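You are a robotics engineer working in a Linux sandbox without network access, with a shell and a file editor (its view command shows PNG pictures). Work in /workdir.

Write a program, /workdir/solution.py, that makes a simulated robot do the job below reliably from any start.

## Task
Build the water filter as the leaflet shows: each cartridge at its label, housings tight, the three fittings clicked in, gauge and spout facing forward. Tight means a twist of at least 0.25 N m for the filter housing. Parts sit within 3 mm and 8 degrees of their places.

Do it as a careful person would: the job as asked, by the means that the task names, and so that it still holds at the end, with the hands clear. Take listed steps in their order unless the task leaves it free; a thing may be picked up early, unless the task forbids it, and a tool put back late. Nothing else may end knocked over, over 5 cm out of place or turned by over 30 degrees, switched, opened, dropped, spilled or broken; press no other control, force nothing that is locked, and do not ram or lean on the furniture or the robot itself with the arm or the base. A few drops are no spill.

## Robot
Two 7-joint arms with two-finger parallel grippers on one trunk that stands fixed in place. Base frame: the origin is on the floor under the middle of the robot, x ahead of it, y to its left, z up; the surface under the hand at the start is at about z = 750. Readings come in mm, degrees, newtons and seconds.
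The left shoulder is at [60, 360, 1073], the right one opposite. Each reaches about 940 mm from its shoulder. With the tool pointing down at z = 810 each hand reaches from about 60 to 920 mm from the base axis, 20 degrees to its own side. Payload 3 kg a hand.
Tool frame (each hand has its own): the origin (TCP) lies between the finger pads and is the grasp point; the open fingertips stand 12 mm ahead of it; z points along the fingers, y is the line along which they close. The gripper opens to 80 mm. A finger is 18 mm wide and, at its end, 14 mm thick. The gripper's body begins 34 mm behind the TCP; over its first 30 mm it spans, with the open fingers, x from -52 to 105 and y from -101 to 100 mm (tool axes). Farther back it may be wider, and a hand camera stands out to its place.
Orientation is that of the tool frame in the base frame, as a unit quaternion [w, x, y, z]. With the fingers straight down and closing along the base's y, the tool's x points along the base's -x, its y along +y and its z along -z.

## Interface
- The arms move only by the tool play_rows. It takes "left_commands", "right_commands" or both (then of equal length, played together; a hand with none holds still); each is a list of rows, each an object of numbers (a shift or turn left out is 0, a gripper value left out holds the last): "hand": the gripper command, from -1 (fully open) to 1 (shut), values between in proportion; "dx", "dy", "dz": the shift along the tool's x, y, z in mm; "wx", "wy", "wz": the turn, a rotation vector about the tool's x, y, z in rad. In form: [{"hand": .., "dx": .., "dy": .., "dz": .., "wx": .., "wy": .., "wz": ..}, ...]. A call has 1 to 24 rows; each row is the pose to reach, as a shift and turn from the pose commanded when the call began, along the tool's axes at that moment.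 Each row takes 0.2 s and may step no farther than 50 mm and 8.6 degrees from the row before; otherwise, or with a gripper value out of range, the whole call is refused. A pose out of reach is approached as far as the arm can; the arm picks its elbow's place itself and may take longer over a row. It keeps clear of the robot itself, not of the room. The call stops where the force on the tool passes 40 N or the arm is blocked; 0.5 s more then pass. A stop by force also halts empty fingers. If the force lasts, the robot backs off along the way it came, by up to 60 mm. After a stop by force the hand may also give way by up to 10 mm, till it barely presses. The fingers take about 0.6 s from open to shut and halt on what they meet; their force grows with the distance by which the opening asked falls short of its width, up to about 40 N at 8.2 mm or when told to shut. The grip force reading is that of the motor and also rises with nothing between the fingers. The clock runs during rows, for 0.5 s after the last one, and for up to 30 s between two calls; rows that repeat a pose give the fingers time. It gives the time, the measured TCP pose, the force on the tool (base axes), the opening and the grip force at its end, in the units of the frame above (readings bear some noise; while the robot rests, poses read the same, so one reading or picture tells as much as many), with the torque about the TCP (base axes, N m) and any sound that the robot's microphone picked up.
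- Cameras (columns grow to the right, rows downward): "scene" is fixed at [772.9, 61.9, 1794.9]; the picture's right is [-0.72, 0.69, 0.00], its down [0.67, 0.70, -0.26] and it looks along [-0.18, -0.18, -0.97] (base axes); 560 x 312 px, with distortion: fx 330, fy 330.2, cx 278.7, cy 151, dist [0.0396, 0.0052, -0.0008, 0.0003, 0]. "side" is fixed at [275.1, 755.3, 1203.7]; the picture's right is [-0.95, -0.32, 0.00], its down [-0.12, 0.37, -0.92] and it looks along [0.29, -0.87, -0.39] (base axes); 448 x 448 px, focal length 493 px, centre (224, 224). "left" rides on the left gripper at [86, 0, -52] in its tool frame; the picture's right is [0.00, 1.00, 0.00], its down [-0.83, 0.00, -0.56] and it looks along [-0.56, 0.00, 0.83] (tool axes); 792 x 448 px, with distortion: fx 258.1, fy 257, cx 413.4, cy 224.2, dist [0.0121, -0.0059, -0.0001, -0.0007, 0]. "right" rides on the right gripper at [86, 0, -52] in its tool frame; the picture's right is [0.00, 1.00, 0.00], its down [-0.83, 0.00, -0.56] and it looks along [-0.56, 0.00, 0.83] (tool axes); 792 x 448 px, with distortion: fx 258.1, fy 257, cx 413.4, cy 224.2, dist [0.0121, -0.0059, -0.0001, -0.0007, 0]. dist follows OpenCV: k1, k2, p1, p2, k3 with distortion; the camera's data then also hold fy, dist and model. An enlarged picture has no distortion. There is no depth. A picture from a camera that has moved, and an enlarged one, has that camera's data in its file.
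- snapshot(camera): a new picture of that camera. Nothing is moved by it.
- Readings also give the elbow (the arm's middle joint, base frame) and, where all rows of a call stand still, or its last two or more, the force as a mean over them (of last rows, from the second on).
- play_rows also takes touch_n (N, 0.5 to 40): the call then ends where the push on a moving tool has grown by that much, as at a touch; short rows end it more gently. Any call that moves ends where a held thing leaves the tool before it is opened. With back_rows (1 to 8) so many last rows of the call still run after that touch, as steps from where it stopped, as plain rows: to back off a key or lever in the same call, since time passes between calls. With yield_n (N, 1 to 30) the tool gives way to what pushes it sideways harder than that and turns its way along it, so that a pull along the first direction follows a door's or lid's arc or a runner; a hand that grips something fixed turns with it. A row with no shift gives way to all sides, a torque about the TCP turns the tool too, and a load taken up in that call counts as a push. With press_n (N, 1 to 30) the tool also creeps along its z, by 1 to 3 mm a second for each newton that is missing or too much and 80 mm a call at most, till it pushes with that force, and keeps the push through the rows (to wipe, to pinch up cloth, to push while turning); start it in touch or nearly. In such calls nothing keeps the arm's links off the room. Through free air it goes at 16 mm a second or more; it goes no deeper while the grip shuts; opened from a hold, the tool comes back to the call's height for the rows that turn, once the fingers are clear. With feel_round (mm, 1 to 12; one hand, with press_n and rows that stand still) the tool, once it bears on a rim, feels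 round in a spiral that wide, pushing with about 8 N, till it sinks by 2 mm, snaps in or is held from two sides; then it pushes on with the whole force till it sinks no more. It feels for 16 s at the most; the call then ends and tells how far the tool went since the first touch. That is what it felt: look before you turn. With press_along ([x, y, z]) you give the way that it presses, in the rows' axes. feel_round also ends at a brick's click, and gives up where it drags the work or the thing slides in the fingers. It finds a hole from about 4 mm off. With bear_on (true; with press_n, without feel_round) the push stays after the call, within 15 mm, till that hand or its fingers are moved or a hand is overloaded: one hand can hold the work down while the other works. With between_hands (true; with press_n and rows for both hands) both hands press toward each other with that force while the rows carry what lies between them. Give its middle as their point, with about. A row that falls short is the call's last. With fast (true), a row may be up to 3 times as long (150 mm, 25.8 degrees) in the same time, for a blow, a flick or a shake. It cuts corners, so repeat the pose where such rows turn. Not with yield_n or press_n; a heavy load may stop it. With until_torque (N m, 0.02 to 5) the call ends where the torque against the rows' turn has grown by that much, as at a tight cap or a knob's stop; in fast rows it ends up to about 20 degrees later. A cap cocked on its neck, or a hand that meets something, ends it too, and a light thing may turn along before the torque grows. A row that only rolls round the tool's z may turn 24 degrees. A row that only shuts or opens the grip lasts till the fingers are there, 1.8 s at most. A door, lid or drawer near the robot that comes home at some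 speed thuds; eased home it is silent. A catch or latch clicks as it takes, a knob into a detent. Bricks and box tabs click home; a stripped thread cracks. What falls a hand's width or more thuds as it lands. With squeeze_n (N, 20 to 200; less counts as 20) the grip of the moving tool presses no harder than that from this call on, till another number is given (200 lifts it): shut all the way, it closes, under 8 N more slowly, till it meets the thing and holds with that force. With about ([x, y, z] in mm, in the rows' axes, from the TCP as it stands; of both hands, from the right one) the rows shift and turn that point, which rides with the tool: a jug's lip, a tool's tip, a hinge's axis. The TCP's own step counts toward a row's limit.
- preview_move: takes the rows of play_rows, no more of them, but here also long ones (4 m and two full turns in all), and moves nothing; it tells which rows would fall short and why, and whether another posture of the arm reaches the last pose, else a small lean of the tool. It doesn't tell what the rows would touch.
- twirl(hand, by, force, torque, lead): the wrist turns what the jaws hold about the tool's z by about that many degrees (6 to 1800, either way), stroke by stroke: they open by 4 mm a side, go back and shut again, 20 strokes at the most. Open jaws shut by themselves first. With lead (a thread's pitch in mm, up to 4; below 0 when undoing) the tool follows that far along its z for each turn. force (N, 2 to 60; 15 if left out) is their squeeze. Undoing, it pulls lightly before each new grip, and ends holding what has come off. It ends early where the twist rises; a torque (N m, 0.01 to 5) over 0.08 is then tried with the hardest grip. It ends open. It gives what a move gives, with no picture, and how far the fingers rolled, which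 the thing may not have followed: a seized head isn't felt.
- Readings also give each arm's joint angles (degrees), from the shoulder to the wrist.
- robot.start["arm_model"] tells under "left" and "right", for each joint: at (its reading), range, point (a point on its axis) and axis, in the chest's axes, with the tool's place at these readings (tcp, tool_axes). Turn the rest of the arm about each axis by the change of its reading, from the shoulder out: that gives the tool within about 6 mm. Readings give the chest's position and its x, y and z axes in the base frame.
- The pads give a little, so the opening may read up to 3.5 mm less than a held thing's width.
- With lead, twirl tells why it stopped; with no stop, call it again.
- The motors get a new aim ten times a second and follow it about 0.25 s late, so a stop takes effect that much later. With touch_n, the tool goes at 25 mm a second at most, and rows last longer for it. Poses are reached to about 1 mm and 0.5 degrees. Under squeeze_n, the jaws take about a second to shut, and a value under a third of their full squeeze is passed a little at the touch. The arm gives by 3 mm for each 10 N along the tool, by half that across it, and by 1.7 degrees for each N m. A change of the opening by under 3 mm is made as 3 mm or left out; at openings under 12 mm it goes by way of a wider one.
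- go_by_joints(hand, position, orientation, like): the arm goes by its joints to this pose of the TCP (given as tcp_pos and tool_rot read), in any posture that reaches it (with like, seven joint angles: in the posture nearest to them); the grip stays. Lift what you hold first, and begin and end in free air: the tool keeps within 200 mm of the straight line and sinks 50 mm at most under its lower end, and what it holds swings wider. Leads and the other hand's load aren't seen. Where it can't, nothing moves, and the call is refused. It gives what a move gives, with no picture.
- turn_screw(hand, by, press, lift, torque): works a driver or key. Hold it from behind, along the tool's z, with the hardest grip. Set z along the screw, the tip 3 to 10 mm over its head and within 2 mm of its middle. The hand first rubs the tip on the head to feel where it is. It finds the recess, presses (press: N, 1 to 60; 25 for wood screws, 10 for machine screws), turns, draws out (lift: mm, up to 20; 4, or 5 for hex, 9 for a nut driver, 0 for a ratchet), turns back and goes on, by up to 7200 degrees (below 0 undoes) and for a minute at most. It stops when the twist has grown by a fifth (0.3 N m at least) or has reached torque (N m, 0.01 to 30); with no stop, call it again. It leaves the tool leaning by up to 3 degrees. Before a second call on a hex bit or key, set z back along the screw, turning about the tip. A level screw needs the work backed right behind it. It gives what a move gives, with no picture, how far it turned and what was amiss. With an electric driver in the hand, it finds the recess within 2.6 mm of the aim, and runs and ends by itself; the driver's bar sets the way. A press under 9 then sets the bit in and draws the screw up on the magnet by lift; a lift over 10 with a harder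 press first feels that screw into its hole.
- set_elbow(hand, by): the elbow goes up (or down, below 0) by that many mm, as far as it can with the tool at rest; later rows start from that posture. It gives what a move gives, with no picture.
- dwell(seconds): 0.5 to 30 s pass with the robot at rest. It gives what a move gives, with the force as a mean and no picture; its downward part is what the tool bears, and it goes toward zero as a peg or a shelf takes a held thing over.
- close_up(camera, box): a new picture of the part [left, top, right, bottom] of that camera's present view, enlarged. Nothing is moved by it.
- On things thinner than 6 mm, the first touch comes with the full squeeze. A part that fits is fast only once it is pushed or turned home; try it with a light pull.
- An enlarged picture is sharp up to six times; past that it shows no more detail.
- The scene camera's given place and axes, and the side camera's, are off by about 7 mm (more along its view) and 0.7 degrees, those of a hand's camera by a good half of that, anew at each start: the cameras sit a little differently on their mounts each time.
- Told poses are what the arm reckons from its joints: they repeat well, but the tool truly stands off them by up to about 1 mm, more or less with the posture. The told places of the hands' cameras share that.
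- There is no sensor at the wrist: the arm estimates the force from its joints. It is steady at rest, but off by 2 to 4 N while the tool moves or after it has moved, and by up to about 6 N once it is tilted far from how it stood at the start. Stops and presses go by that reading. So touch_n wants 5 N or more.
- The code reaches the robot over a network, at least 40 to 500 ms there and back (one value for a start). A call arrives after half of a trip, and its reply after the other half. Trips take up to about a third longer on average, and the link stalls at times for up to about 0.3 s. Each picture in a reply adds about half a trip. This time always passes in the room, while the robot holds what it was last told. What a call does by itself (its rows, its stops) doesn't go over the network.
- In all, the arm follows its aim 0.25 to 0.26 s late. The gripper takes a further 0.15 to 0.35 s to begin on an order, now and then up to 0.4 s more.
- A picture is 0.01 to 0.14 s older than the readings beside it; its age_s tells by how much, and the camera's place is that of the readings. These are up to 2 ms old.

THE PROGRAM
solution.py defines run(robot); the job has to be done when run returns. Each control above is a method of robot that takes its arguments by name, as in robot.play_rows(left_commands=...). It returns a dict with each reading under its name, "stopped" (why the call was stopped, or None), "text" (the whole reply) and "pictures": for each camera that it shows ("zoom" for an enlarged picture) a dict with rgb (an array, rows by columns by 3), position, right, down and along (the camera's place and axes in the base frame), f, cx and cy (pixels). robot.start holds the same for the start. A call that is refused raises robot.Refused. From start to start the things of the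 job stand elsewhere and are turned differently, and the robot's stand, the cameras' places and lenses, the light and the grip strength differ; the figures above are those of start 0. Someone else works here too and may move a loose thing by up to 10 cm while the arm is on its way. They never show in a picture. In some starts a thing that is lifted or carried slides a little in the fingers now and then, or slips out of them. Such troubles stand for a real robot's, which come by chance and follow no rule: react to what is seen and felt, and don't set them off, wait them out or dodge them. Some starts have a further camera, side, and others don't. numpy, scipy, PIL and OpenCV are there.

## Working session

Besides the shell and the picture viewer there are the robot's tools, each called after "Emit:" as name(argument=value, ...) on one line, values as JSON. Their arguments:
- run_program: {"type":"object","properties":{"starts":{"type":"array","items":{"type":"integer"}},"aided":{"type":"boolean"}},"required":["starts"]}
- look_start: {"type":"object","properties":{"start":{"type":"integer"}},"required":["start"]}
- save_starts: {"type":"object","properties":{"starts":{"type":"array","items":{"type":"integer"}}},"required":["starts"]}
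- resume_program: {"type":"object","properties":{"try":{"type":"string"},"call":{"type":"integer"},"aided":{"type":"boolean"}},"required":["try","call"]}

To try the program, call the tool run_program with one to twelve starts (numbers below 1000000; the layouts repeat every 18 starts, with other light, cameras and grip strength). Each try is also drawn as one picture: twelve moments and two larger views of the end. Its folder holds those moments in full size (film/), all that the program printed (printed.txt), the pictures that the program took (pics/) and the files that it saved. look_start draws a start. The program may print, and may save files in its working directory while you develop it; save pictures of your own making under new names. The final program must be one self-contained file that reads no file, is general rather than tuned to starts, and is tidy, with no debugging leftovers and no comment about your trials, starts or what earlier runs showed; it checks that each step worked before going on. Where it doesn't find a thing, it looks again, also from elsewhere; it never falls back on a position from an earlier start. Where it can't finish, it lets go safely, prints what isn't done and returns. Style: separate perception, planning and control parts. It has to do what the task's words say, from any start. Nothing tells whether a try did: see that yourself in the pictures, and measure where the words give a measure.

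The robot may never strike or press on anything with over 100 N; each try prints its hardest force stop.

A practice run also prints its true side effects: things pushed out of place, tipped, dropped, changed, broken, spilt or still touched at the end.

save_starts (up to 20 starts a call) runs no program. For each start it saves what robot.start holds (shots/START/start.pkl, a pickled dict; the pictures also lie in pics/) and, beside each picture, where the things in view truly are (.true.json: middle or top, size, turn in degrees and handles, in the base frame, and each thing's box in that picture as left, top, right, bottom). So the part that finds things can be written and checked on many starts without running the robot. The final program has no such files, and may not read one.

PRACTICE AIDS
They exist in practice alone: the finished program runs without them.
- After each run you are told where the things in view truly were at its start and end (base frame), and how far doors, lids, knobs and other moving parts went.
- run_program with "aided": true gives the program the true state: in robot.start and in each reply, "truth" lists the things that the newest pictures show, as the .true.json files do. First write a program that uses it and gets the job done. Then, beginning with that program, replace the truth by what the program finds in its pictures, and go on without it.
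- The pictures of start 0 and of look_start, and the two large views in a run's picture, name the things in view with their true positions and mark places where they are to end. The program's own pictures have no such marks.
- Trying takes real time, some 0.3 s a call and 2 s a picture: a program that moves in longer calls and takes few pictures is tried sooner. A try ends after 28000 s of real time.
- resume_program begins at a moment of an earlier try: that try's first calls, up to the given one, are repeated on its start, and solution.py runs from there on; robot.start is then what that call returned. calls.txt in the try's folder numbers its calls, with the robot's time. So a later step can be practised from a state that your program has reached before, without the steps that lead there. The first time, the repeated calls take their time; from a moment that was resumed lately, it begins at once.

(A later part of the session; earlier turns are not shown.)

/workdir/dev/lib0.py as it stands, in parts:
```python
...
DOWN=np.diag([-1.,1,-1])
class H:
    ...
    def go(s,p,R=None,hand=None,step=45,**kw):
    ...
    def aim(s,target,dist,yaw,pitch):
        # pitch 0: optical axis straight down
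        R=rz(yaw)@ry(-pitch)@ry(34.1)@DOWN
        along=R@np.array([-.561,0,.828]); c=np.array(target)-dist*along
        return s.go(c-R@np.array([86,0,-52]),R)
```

```bash
cd /workdir; cut -c1-600 runs/003_start0/printed.txt | head -40; ls runs/003_start0/pics; python3 -c "
from PIL import Image
import glob
fs=sorted(glob.glob('runs/003_start0/pics/*zoom.png'))
W=Image.new('RGB',(792*2,448*3))
for i,f in enumerate(fs):
    W.paste(Image.open(f).rotate(180),((i%2)*792,(i//2)*448))
W.save('pics/a.png')
"
```

```text
go left [620  60 950] -> [620.   59.2 949.9] err [ 0.  -0.8 -0.1] [ 0.   -0.11  0.11] None [] 1.5 1.8
t: 1.8
left_tcp_pos: [620.0, 59.2, 949.9]
left_tool_rot: [-0.001, -0.001, 1.0, 0.0]
left_ft_force: [1.9, -0.8, 1.5]
left_ft_torque: [-0.12, 0.17, -0.01]
left_grip_width: 80.2
left_grasp_force: 0.0
left_joint angles: [16.7, 23.0, 12.6, 106.2, -6.2, 51.5, 32.3]
left_elbow: [244.0, 286.0, 1332.2]
right_tcp_pos: [542.5, -284.7, 1107.1]
right_tool_rot: [0.0, 0.0, 1.0, 0.0]
right_ft_force: [-0.2, -0.2, 1.9]
right_ft_torque: [0.09, -0.01, 0.05]
right_grip_width: 80.2
right_grasp_force: 0.0
right_joint angles: [3.9, -11.7, 4.7, 126.3, 1.0, 65.4, 8.0]
right_elbow: [76.0, -351.9, 1399.1]
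left joints allow a turn about the tool's z of: [270.0, -90.0]
chest position: [-0.1, 0.1, 1072.9]
chest axes: [[1.0, 0.0, 0.0002], [0.0, 1.0, -0.0001], [-0.0002, 0.0001, 1.0]]
['stopped', 'text', 't', 'left_tcp_pos', 'left_tool_rot', 'left_ft_force', 'left_ft_torque', 'left_grip_width', 'left_grasp_force', 'left_joint angles', 'left_elbow', 'right_tcp_pos', 'right_tool_rot', 'right_ft_force', 'right_ft_torque', 'right_grip_width', 'right_grasp_force', 'right_joint angles', 'right_elbow', "left joints allow a turn about the tool's z of", 'chest position', 'chest axes', 'truth', 'pictures']
1.4608254432678223 taken ['stopped', 'text', 'taken', 'truth', 'pictures']
1.0389928817749023
left hand would fall short: row 1 (row 1: the arm is stretched; short by 117.0 mm and 0.0 degrees; no clear posture reaches the last pose from here)
left hand would fall short: row 1 (row 1: the arm is stretched; short by 20.0 mm and 0.0 degrees; no clear posture reaches the last pose from here; it does with the tool turned by [0.0, -30.0, 0.0] degrees about the base axes)
every row is in reach
{'stopped': None, 'text': 'every row is in reach', 'every row is in reach': '', 'truth': [{'name': 'sealing ring', 'centre': [495.0, 50.0, 765.0], 'size': [56.0, 56.0, 4.0], 'yaw': -90.0, 'tilt': 0, 'foot_top_z': [763.0, 767.0]}, {'name': 'sediment cartridge', 'centre': [777.0, 129.0, 791.0], 'size': [39.0, 39.0, 76.0], 'yaw': -172.0, 'tilt': 9, 'foot_top_z': [750.0, 832.0]}, {'name': 'end cap', 'centre': [625.0, 260.0, 761.0], 'size': [46.0, 46.0, 12.0], 'yaw': -90.0, 'tilt': 0, 'foot_top_z': [755.0, 767.0]}, {'name': 'sealing ring', 'centre': [495.0, -35.0, 765.0], 'size': [56.0, 56.0, 4.0],
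go right [ 480 -420 1050] -> [ 479.7 -419.9 1050. ] err [-0.3  0.1  0. ] [0.23 0.   0.11] None [] 1.4 4.0
go left [658.3 -35.  933.9] -> [658.3 -34.7 934.1] err [0.  0.3 0.2] [ 0.18  0.33 -0.31] None [] 1.3 5.5
go left [584.  -35.  923.3] -> [583.6 -35.2 924.1] err [-0.4 -0.2  0.8] [-0.1  -0.06  0.35] None [] 1.5 7.3
go left [612.5  14.4 923.3] -> [613.   14.5 922.7] err [ 0.5  0.1 -0.6] [-0.02 -0.2  -0.06] None [] 1.6 9.9
go left [624.5 -63.6 931.2] -> [624.8 -63.6 931.3] err [ 0.3 -0.   0.1] [-0.05 -0.17  0.06] None [] 3.4 14.1
go left [641.   44.3 911.4] -> [641.2  44.2 911.5] err [ 0.2 -0.1  0.1] [-0.21 -0.12 -0.3 ] None [] 3.9 18.7
['Refused', 'start']
000_left.json
000_left.png
000_right.json
000_right.png
000_scene.json
000_scene.png
000_side.json
000_side.png
002_left.json
002_left.png
003_zoom.json
003_zoom.png
011_zoom.json
011_zoom.png
013_zoom.json
013_zoom.png
015_zoom.json
015_zoom.png
018_zoom.json
018_zoom.png
020_zoom.json
020_zoom.png
```

View /workdir/pics/a.png

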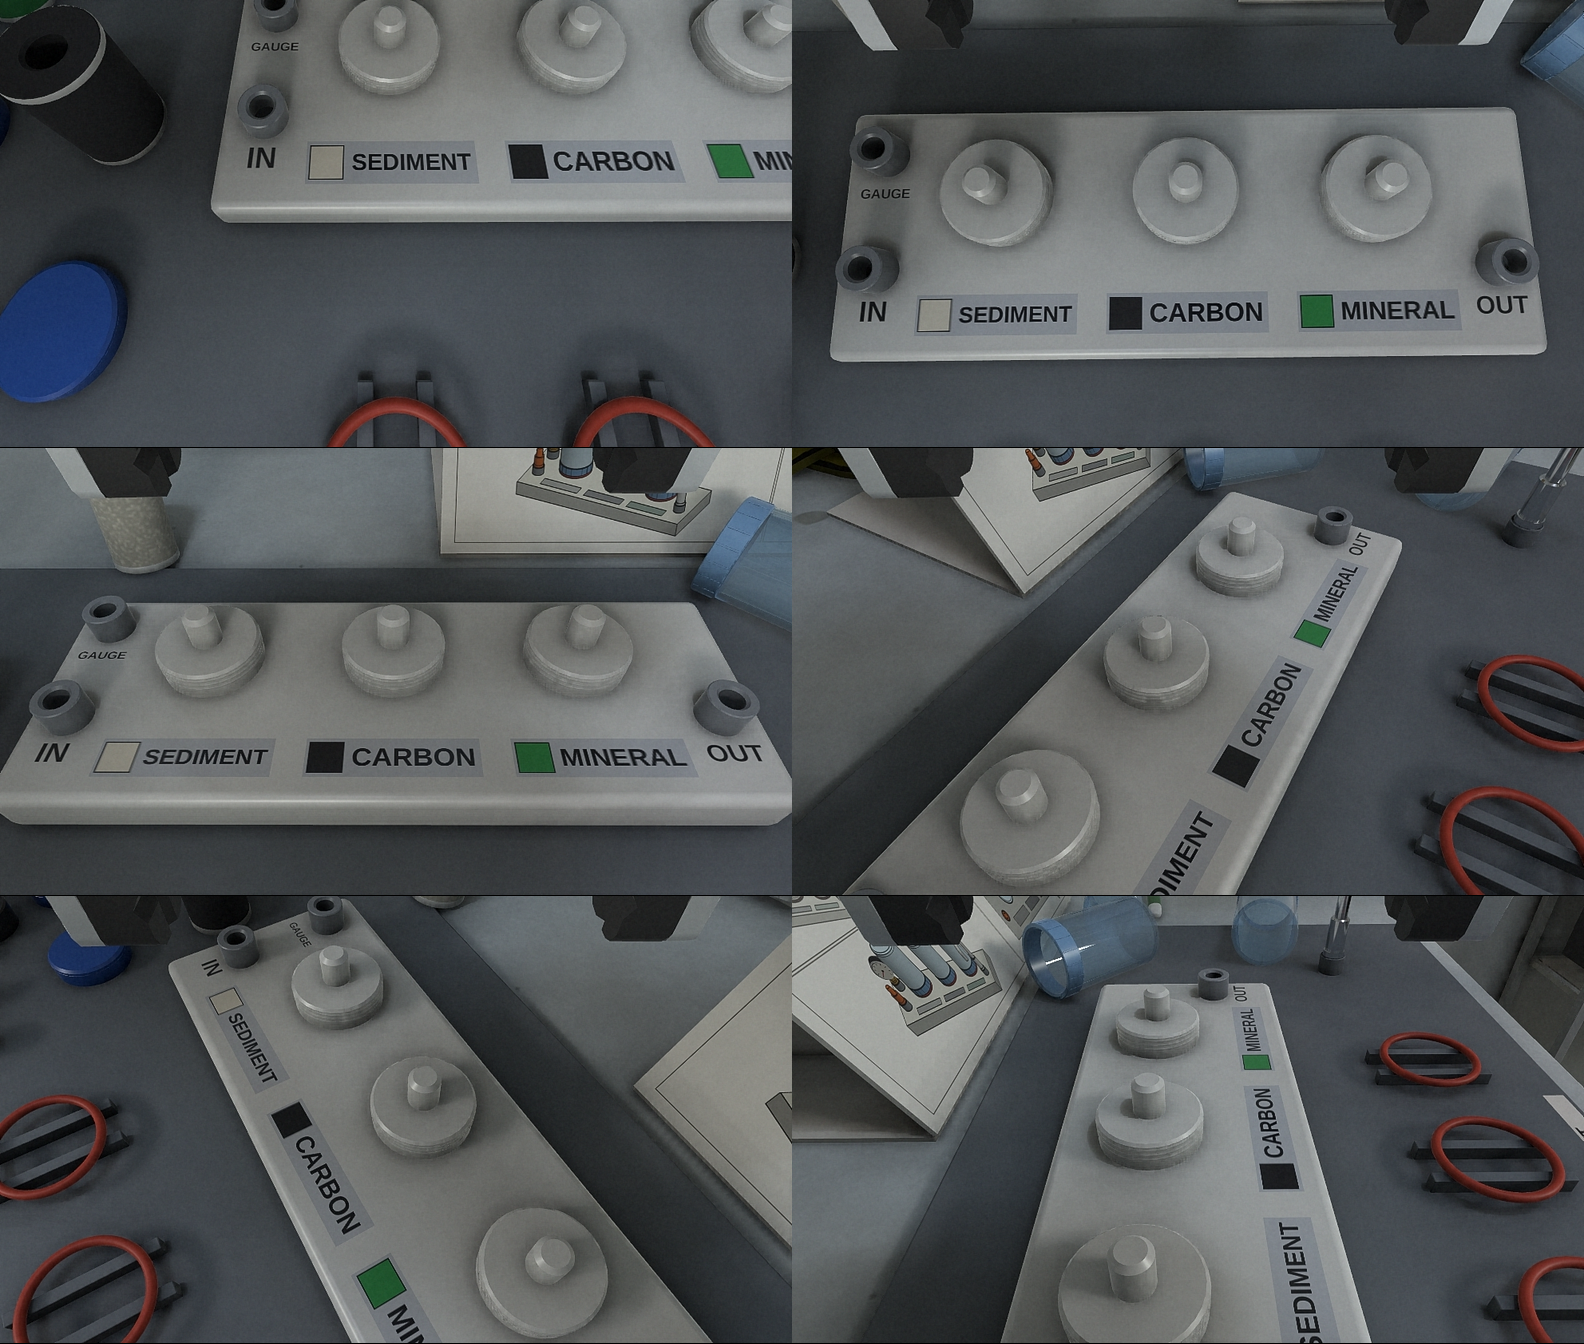

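```bash
cd /workdir
cat dev/lib0.py > solution.py; cat >> solution.py <<'E'
def zoom(robot,h,target,half):
    c=h.p+h.R@np.array([86,0,-52]); d=h.R.T@(np.array(target)-c)
    z=d@[-.561,0,.828]; u=413.4+258*d[1]/z; v=224.2+257*(d@[-.828,0,-.561])/z
    w=max(66,258*half/z); 
    robot.close_up(camera=h.side,box=[int(max(0,u-w)),int(max(0,v-w*.565)),int(min(792,u+w)),int(min(448,v+w*.565))])
def run(robot):
    L=H(robot,'left'); R=H(robot,'right')
    R.go([480,-420,1050],DOWN)
    B=[741,-35,785]
    for yaw,pitch,d in ((0,20,230),(0,45,230),(-60,40,230),(30,30,300),(-85,50,230),(-30,55,300)):
        L.aim(B,d,yaw,pitch); zoom(robot,L,B,170)
    for yaw,pitch,d in ((0,65,250),):
        L.aim(B,d,yaw,pitch); zoom(robot,L,[760,65,795],60);  zoom(robot,L,[760,-35,795],60)
    L.go([560,100,1000],DOWN)
    for yaw,pitch,d in ((0,20,200),(0,60,220),(-70,65,220)):
        L.aim([600,230,780],d,yaw,pitch); zoom(robot,L,[565,220,787],60); zoom(robot,L,[554,262,763],50); zoom(robot,L,[645,265,761],50);zoom(robot,L,[730,180,793],80);zoom(robot,L,[595,50,765],60)
        L.go([560,250,1000])
    L.go([500,350,1050],DOWN)
    for yaw,pitch,d in ((0,20,230),(0,45,230),(60,40,230),(-30,30,300),(85,50,230),(30,55,300)):
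        R.aim(B,d,yaw,pitch); zoom(robot,R,B,170)
    R.go([560,-200,1050],DOWN)
    for yaw,pitch,d in ((0,20,280),(0,55,330),(70,60,300),(-60,50,300)):
        R.aim([680,-280,800],d,yaw,pitch); zoom(robot,R,[592,-270,815],120); zoom(robot,R,[681,-310,783],90); zoom(robot,R,[800,-250,802],100)
        R.go([560,-280,1050])
E
```

```text
(no output)
```

Emit:
run_program(starts=[2])

```text
start 2: the program ran to its end; ended at 82 s after 72 calls; force stops 0; side effects: none; picture: runs/004_start2/film.png
truly, at the start (base frame, mm): sealing ring middle [595.0, 50.0, 765.0], turned -90.0 degrees; sediment cartridge middle [871.0, 126.0, 791.0], turned 124.0 degrees; end cap middle [725.0, 260.0, 761.0], turned -90.0 degrees; sealing ring middle [595.0, -35.0, 765.0], turned -90.0 degrees; carbon cartridge middle [730.0, 180.0, 793.0], turned -90.0 degrees; end cap middle [645.0, 265.0, 761.0], turned -90.0 degrees; sealing ring middle [595.0, -120.0, 765.0], turned -90.0 degrees; mineral cartridge middle [810.0, 260.0, 793.0], turned -90.0 degrees; end cap middle [645.0, 180.0, 761.0], turned -90.0 degrees; filter housing middle [800.0, -250.0, 802.0], turned -90.0 degrees; filter housing middle [794.0, -356.0, 783.0], turned -169.0 degrees; filter housing middle [681.0, -310.0, 783.0], turned -145.0 degrees; hose connector middle [554.0, 262.0, 763.0], turned -34.0 degrees; pressure gauge middle [565.0, 220.0, 787.0], turned -90.0 degrees; spout middle [592.0, -270.0, 815.0], turned -90.0 degrees; filter kit board middle [690.0, -35.0, 759.0], turned -90.0 degrees
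truly, at the end (base frame, mm): sealing ring middle [595.0, 50.0, 765.0], turned -90.0 degrees; sediment cartridge middle [871.0, 126.0, 791.0], turned 124.0 degrees; end cap middle [725.0, 260.0, 761.0], turned -90.0 degrees; sealing ring middle [595.0, -35.0, 765.0], turned -90.0 degrees; carbon cartridge middle [730.0, 180.0, 793.0], turned -90.0 degrees; end cap middle [645.0, 265.0, 761.0], turned -90.0 degrees; sealing ring middle [595.0, -120.0, 765.0], turned -90.0 degrees; mineral cartridge middle [810.0, 260.0, 793.0], turned -90.0 degrees; end cap middle [645.0, 180.0, 761.0], turned -90.0 degrees; filter housing middle [800.0, -250.0, 802.0], turned -90.0 degrees; filter housing middle [794.0, -356.0, 783.0], turned -169.0 degrees; filter housing middle [681.0, -310.0, 783.0], turned -145.0 degrees; hose connector middle [554.0, 262.0, 763.0], turned -34.0 degrees; pressure gauge middle [565.0, 220.0, 787.0], turned -90.0 degrees; spout middle [592.0, -270.0, 815.0], turned -90.0 degrees; filter kit board middle [690.0, -35.0, 759.0], turned -90.0 degrees
truly, parts that move: spray bottle trigger turns from 0 (shut) to 20 (open) degrees: -0 at the start, -0 to -0 on the way, -0 at the end
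100.3 1000.2] err [0.  0.3 0.2] [-0.57  0.46 -0.46] None [] 1.5 24.2
go left [602.3 230.  896.6] -> [601.1 231.7 896.2] err [-1.2  1.7 -0.4] [ 0.33 -0.26  0.16] None [] 1.1 25.6
go left [ 560  250 1000] -> [ 560.2  249.6 1000.7] err [ 0.2 -0.4  0.7] [0.11 0.23 0.02] None [] 1.3 28.6
go left [509.5 230.  880.7] -> [509.3 229.  881.3] err [-0.2 -1.   0.6] [ 0.05 -0.13  0.22] None [] 1.8 30.8
go left [ 560  250 1000] -> [560.1 250.4 999.7] err [ 0.1  0.4 -0.3] [-0.14 -0.22 -0.09] None [] 1.2 33.6
go left [566.2 323.  872.5] -> [565.9 323.1 872.3] err [-0.3  0.1 -0.2] [ 0.17 -0.05 -0.2 ] None [] 2.2 36.3
go left [ 560  250 1000] -> [560.  250.5 999.8] err [ 0.   0.5 -0.2] [0.22 0.04 0.2 ] None [] 1.4 39.5
go left [ 500  350 1050] -> [ 501.1  350.1 1049.7] err [ 1.1  0.1 -0.3] [ 0.   -0.11 -0.11] None [] 2.7 43.0
go right [733.  -35.  929.8] -> [733.7 -34.9 929.7] err [ 0.7  0.1 -0.1] [-0.11  0.09 -0.01] None [] 3.2 46.3
go right [672.6 -35.  912.8] -> [672.7 -35.8 912.4] err [ 0.1 -0.8 -0.4] [-0.03 -0.12 -0.34] None [] 1.2 48.1
go right [712.5 -84.4 918.3] -> [712.9 -83.7 918. ] err [ 0.4  0.7 -0.3] [-0.17 -0.06  0.48] None [] 1.9 50.7
go right [682.1  -1.  986.8] -> [682.8  -1.3 987. ] err [ 0.7 -0.3  0.2] [-0.   -0.4  -0.52] None [] 2.5 54.1
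go right [ 734.1 -114.   906.4] -> [ 734.6 -113.4  907.2] err [0.5 0.6 0.8] [-0.11 -0.02  0.68] None [] 2.9 58.1
go right [ 613.7 -108.5  939.1] -> [ 613.6 -107.8  939.2] err [-0.1  0.7  0.1] [-0.38  0.15 -0.58] None [] 1.8 60.6
go right [ 560 -200 1050] -> [ 561.1 -200.8 1050.2] err [ 1.1 -0.8  0.2] [ 0.23 -0.23  0.46] None [] 1.5 62.7
go right [ 654.9 -280.   991.7] -> [ 654.8 -280.6  991.9] err [-0.1 -0.6  0.2] [-0.21 -0.26 -0.14] None [] 1.2 64.2
go right [ 560 -280 1050] -> [ 559.5 -279.9 1049.1] err [-0.5  0.1 -0.9] [-0.11  0.23 -0.01] None [] 1.2 66.5
go right [ 508.5 -280.   971.3] -> [ 508.8 -279.7  971.1] err [ 0.3  0.3 -0.2] [ 0.23  0.08 -0.04] None [] 2.0 68.3
go right [ 560 -280 1050] -> [ 560.  -280.1 1050.4] err [ 0.  -0.1  0.4] [ 0.02 -0.25  0.11] None [] 1.1 70.5
go right [ 625.3 -430.2  940.7] -> [ 625.3 -430.8  941.4] err [-0.  -0.6  0.7] [-0.14  0.25 -0.11] None [] 2.0 73.0
go right [ 560 -280 1050] -> [ 560.4 -278.7 1049.1] err [ 0.4  1.3 -0.9] [-0.2  -0.11 -0.05] None [] 1.4 75.6
go right [ 613.5 -164.9  966.3] -> [ 612.6 -165.2  965.5] err [-0.9 -0.3 -0.8] [ 0.01  0.02 -0.12] None [] 3.5 79.7
go right [ 560 -280 1050] -> [ 560.3 -280.4 1050.4] err [ 0.3 -0.4  0.4] [0.21 0.04 0.39] None [] 1.3 82.0
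```

```bash
cd /workdir; cat > dev/mont.py <<'E'
import sys
from PIL import Image, ImageDraw
def mont(files,out,cols=3,scale=.66,rot=True):
    ims=[]
    for f in files:
        im=Image.open(f).convert('RGB') if isinstance(f,str) else Image.fromarray(f)
        if rot: im=im.rotate(180)
        im=im.resize((int(im.width*scale),int(im.height*scale)),Image.LANCZOS)
        if isinstance(f,str): ImageDraw.Draw(im).text((2,2),f.split('/')[-1],fill=(255,255,0))
        ims.append(im)
    w=max(i.width for i in ims);h=max(i.height for i in ims)
    W=Image.new('RGB',(w*cols,h*((len(ims)+cols-1)//cols)))
    for i,im in enumerate(ims): W.paste(im,((i%cols)*w,(i//cols)*h))
    W.save(out)
if __name__=='__main__':
    mont(sys.argv[4:],'/workdir/pics/a.png',int(sys.argv[1]),float(sys.argv[2]),bool(int(sys.argv[3])))
E
F=($(ls runs/004_start2/pics/*zoom.png)); echo ${#F[@]}; python3 dev/mont.py 3 .66 1 ${F[@]:6:17}; cp pics/a.png pics/b.png;  python3 dev/mont.py 3 .66 1 ${F[@]:29:12}
```

```text
41
```

View /workdir/pics/b.png

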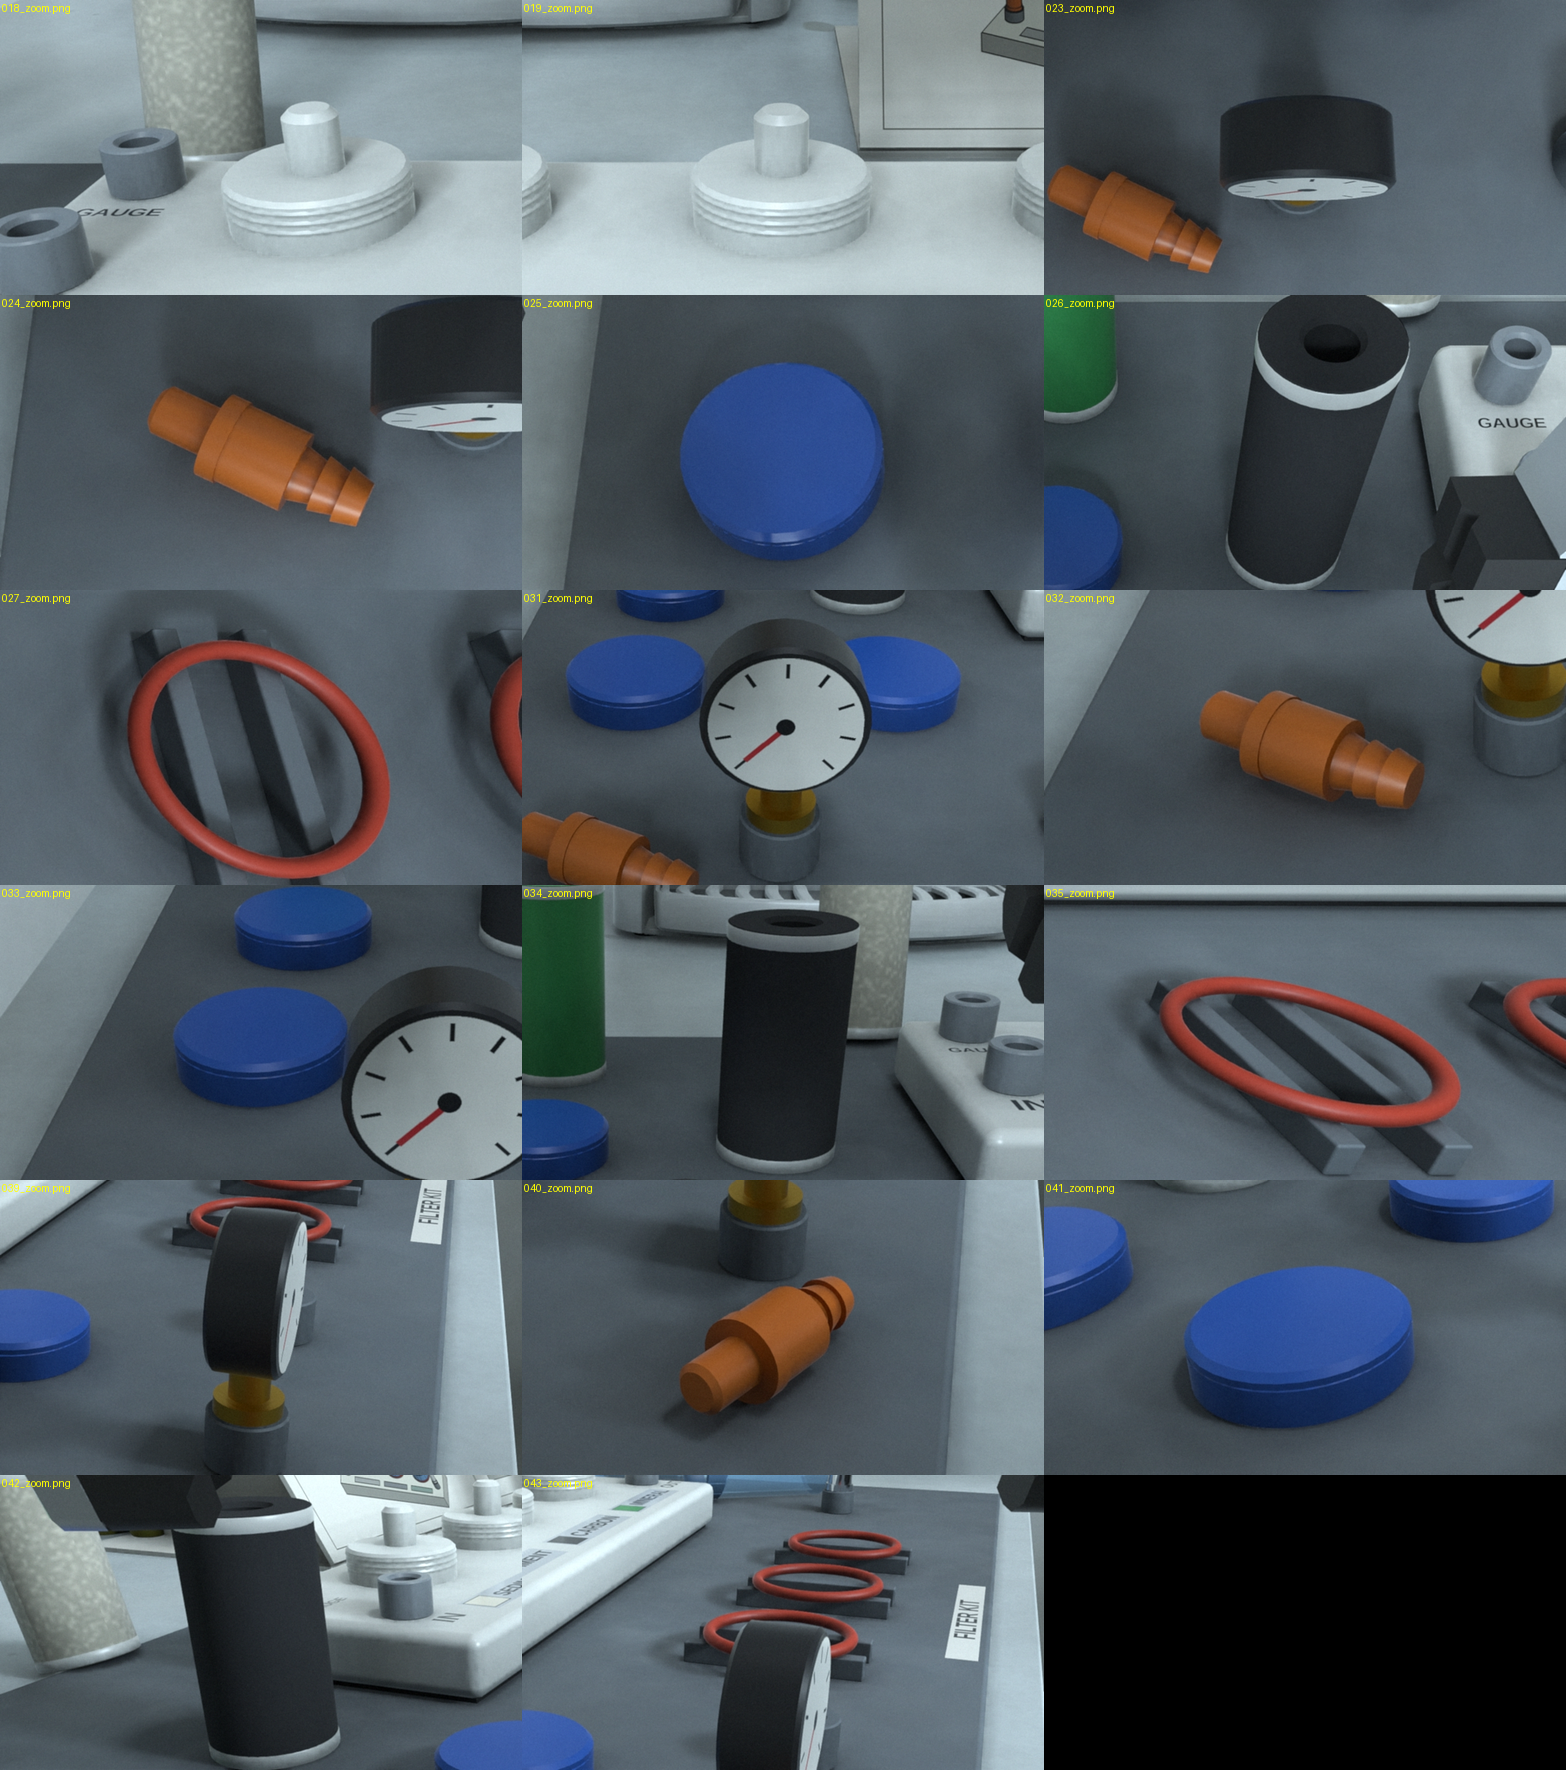

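View /workdir/pics/a.png

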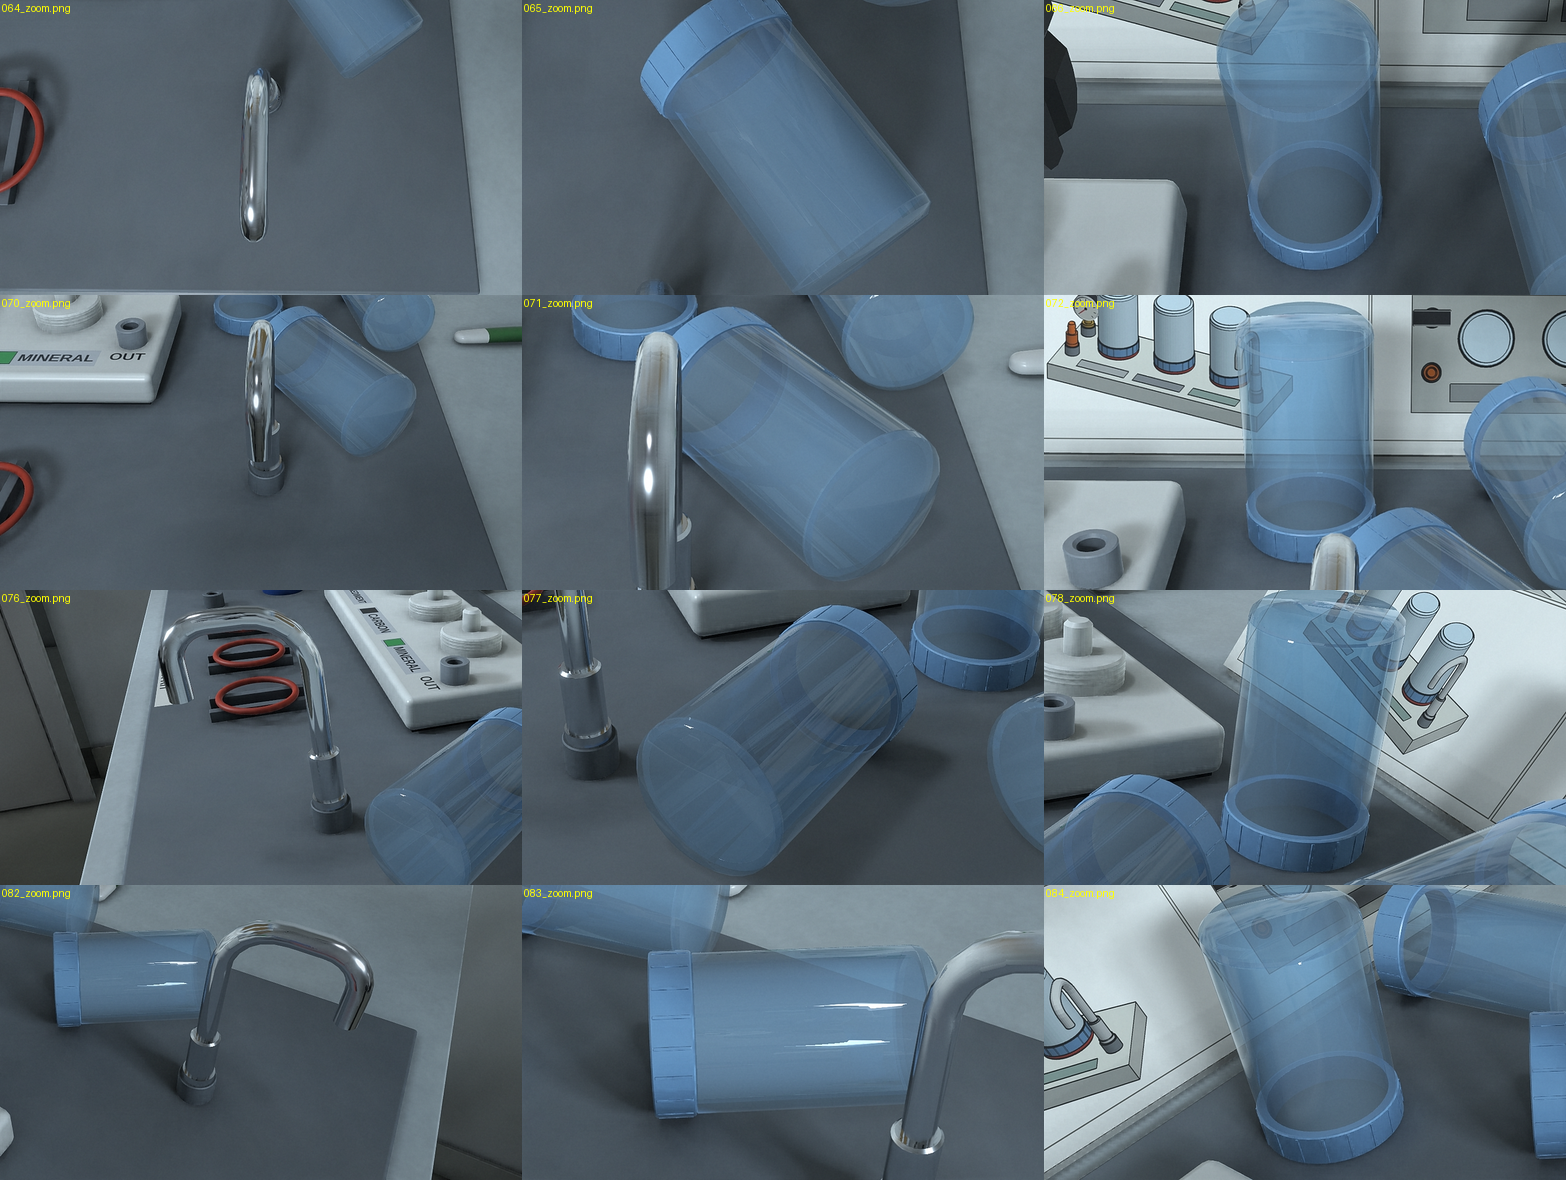

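```bash
cd /workdir; cat > dev/meas.py <<'E'
import json,glob,numpy as np,cv2,pickle
from scipy.spatial.transform import Rotation as Rot
from scipy.optimize import least_squares
class V:
    def __init__(s,f):
        s.name=f; d=json.load(open(f.replace('.png','.json'))); s.d=d
        s.rgb=cv2.imread(f)[...,::-1].copy()
        s.C0=np.array(d['position']); s.R0=np.array([d['right'],d['down'],d['along']]).T
        u,_,vt=np.linalg.svd(s.R0); s.R0=u@vt
        s.f=d['f'];s.cx=d['cx']-.5;s.cy=d['cy']-.5; s.corr(np.zeros(6))
    def corr(s,h):
        s.C=s.C0+s.R0@h[:3]; s.R=s.R0@Rot.from_rotvec(h[3:]).as_matrix(); return s
    def proj(s,P):
        q=(np.atleast_2d(P)-s.C)@s.R; return q[:,:2]/q[:,2:]*s.f+[s.cx,s.cy]
    def ray(s,uv):
        uv=np.atleast_2d(uv); d=np.c_[(uv-[s.cx,s.cy])/s.f,np.ones(len(uv))]@s.R.T
        return d/np.linalg.norm(d,axis=1,keepdims=True)
    def onz(s,uv,z):
        d=s.ray(uv); return s.C+d*((z-s.C[2])/d[:,2])[:,None]
    def rect(s,o,ex,ey,w,h,k):
        X,Y=np.meshgrid(np.arange(int(w*k))/k,np.arange(int(h*k))/k)
        P=np.array(o)+X.reshape(-1,1)*ex+Y.reshape(-1,1)*ey
        uv=s.proj(P).astype(np.float32).reshape(X.shape+(2,))
        return cv2.remap(s.rgb,uv[...,0],uv[...,1],cv2.INTER_CUBIC)
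E
cat > dev/t1.py <<'E'
from meas import *
F=sorted(glob.glob('/workdir/runs/004_start2/pics/*zoom.png'))
sets={'left':F[:6],'right':F[23:29]}
out={}
for side,fs in sets.items():
    vs=[V(f) for f in fs]
    h=np.zeros(6); z=779.
    # patches of text on top plane, tracked against the first view
    cen=[(705,y) for y in np.arange(-175,115,22.)]+[(760,105)]
    for it in range(4):
        obs=[]
        for ci,c in enumerate(cen):
            m=14 if it==0 else 4
            o=np.array([c[0]+12,c[1]+14,z]);ex=np.array([0,-1.,0]);ey=np.array([-1.,0,0]);k=5
            g=lambda a:cv2.cvtColor(a,cv2.COLOR_RGB2GRAY)
            T=g(vs[0].rect(o,ex,ey,28,24,k))
            if T.std()<8: continue
            for vi,v in enumerate(vs):
                I=g(v.rect(o-m*ex-m*ey,ex,ey,28+2*m,24+2*m,k))
                r=cv2.matchTemplate(I,T,cv2.TM_CCOEFF_NORMED); _,mx,_,(a,b)=cv2.minMaxLoc(r)
                if mx<.75 or min(a,b)<1 or max(a,b)>r.shape[0]-2: continue
                pk=lambda l,c,r_:.5*(l-r_)/(l-2*c+r_)
                da=pk(*r[b,a-1:a+2]);db=pk(*r[b-1:b+2,a])
                P=np.array([c[0],c[1],z])+((a+da)/k-m)*ex+((b+db)/k-m)*ey
                obs.append((ci,vi,v.proj(P)[0]))
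        def res(x):
            for v in vs: v.corr(x[:6])
            pts=x[7:].reshape(-1,2)
            r=[(vs[vi].proj(np.r_[pts[ci],x[6]])[0]-uv)*250/vs[vi].f for ci,vi,uv in obs]
            return np.r_[np.ravel(r),x[:3]/4*.3,x[3:6]/.007*.3,1e-3*(pts-cen).ravel()]
        s=least_squares(res,np.r_[h,z,np.ravel(cen)],loss='soft_l1',f_scale=.5,x_scale='jac')
        h=s.x[:6];z=s.x[6]; r=res(s.x)[:2*len(obs)].reshape(-1,2)
        print(side,len(obs),np.round(h[:3],2),np.round(np.degrees(h[3:]),2),round(z,2),'rms',np.sqrt((r**2).mean()).round(3))
    for vi in range(6): print(vi,np.round(np.mean([r[i] for i,o in enumerate(obs) if o[1]==vi],0),2),end=';')
    print(); out[side]=h
    cv2.imwrite(f'/workdir/pics/rect_{side}.png',vs[0].rect([811,135,z],np.array([0,-1.,0]),np.array([-1.,0,0]),340,140,4)[...,::-1])
pickle.dump(out,open('/workdir/dev/he2.pkl','wb'))
E
cd dev; python3 t1.py
```

```text
left 76 [ 0.7   4.59 -4.69] [-0.11 -0.41 -0.12] 782.87 rms 0.156
left 77 [ 0.71  4.54 -4.47] [-0.11 -0.41 -0.11] 782.81 rms 0.155
left 77 [ 0.71  4.54 -4.48] [-0.11 -0.41 -0.11] 782.81 rms 0.155
left 77 [ 0.71  4.54 -4.48] [-0.11 -0.41 -0.11] 782.81 rms 0.156
0 [-0.19  0.07];1 [0.22 0.07];2 [-0.21  0.06];3 [ 0.07 -0.17];4 [ 0.07 -0.13];5 [0.02 0.05];
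right 79 [-1.17 -0.75  0.95] [ 0.15  0.57 -0.9 ] 782.32 rms 0.164
right 76 [-1.13 -0.77  1.34] [ 0.15  0.56 -0.89] 782.28 rms 0.161
right 76 [-1.12 -0.78  1.35] [ 0.15  0.56 -0.89] 782.28 rms 0.161
right 76 [-1.12 -0.78  1.35] [ 0.15  0.56 -0.89] 782.28 rms 0.161
0 [0.27 0.07];1 [-0.25 -0.07];2 [-0.03 -0.19];3 [-0.09  0.02];4 [-0.03 -0.02];5 [0.1  0.13];
```

```bash
cd /workdir/dev; cat > t2.py <<'E'
from meas import *
from mont import mont
he=pickle.load(open('he2.pkl','rb'))
D='/workdir/runs/004_start2/pics/'
F=sorted(glob.glob(D+'*zoom.png'))
def grid(im,k,x0,y0,sx,sy,step=5):
    im=im.copy(); ov=im.copy()
    for i in range(0,im.shape[1]):
        v=x0+sx*i/k
        if abs(v/step-round(v/step))<.5/k/step: 
            cv2.line(ov,(i,0),(i,im.shape[0]),(255,255,0),1)
            if round(v/step)%2==0: cv2.putText(im,str(round(v)),(i+1,10),0,.33,(255,0,255)); cv2.putText(ov,str(round(v)),(i+1,10),0,.33,(255,0,255))
    for j in range(0,im.shape[0]):
        v=y0+sy*j/k
        if abs(v/step-round(v/step))<.5/k/step: 
            cv2.line(ov,(0,j),(im.shape[1],j),(255,255,0),1)
            if round(v/step)%2==0: cv2.putText(im,str(round(v)),(1,j-1),0,.33,(255,0,255)); cv2.putText(ov,str(round(v)),(1,j-1),0,.33,(255,0,255))
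    return cv2.addWeighted(im,.75,ov,.25,0)
if __name__=='__main__':
    v=V(F[0]).corr(he['left'])
    ims=[]
    for z in (782.8,795):
        im=v.rect([741+70,-35+170,z],np.array([0,-1.,0]),np.array([-1.,0,0]),340,140,4.5)
        ims.append(grid(im,4.5,170,70,-1,-1,10))
    cv2.imwrite('/workdir/pics/a.png',np.vstack(ims)[...,::-1])
E
python3 t2.py
```

```text
(no output)
```

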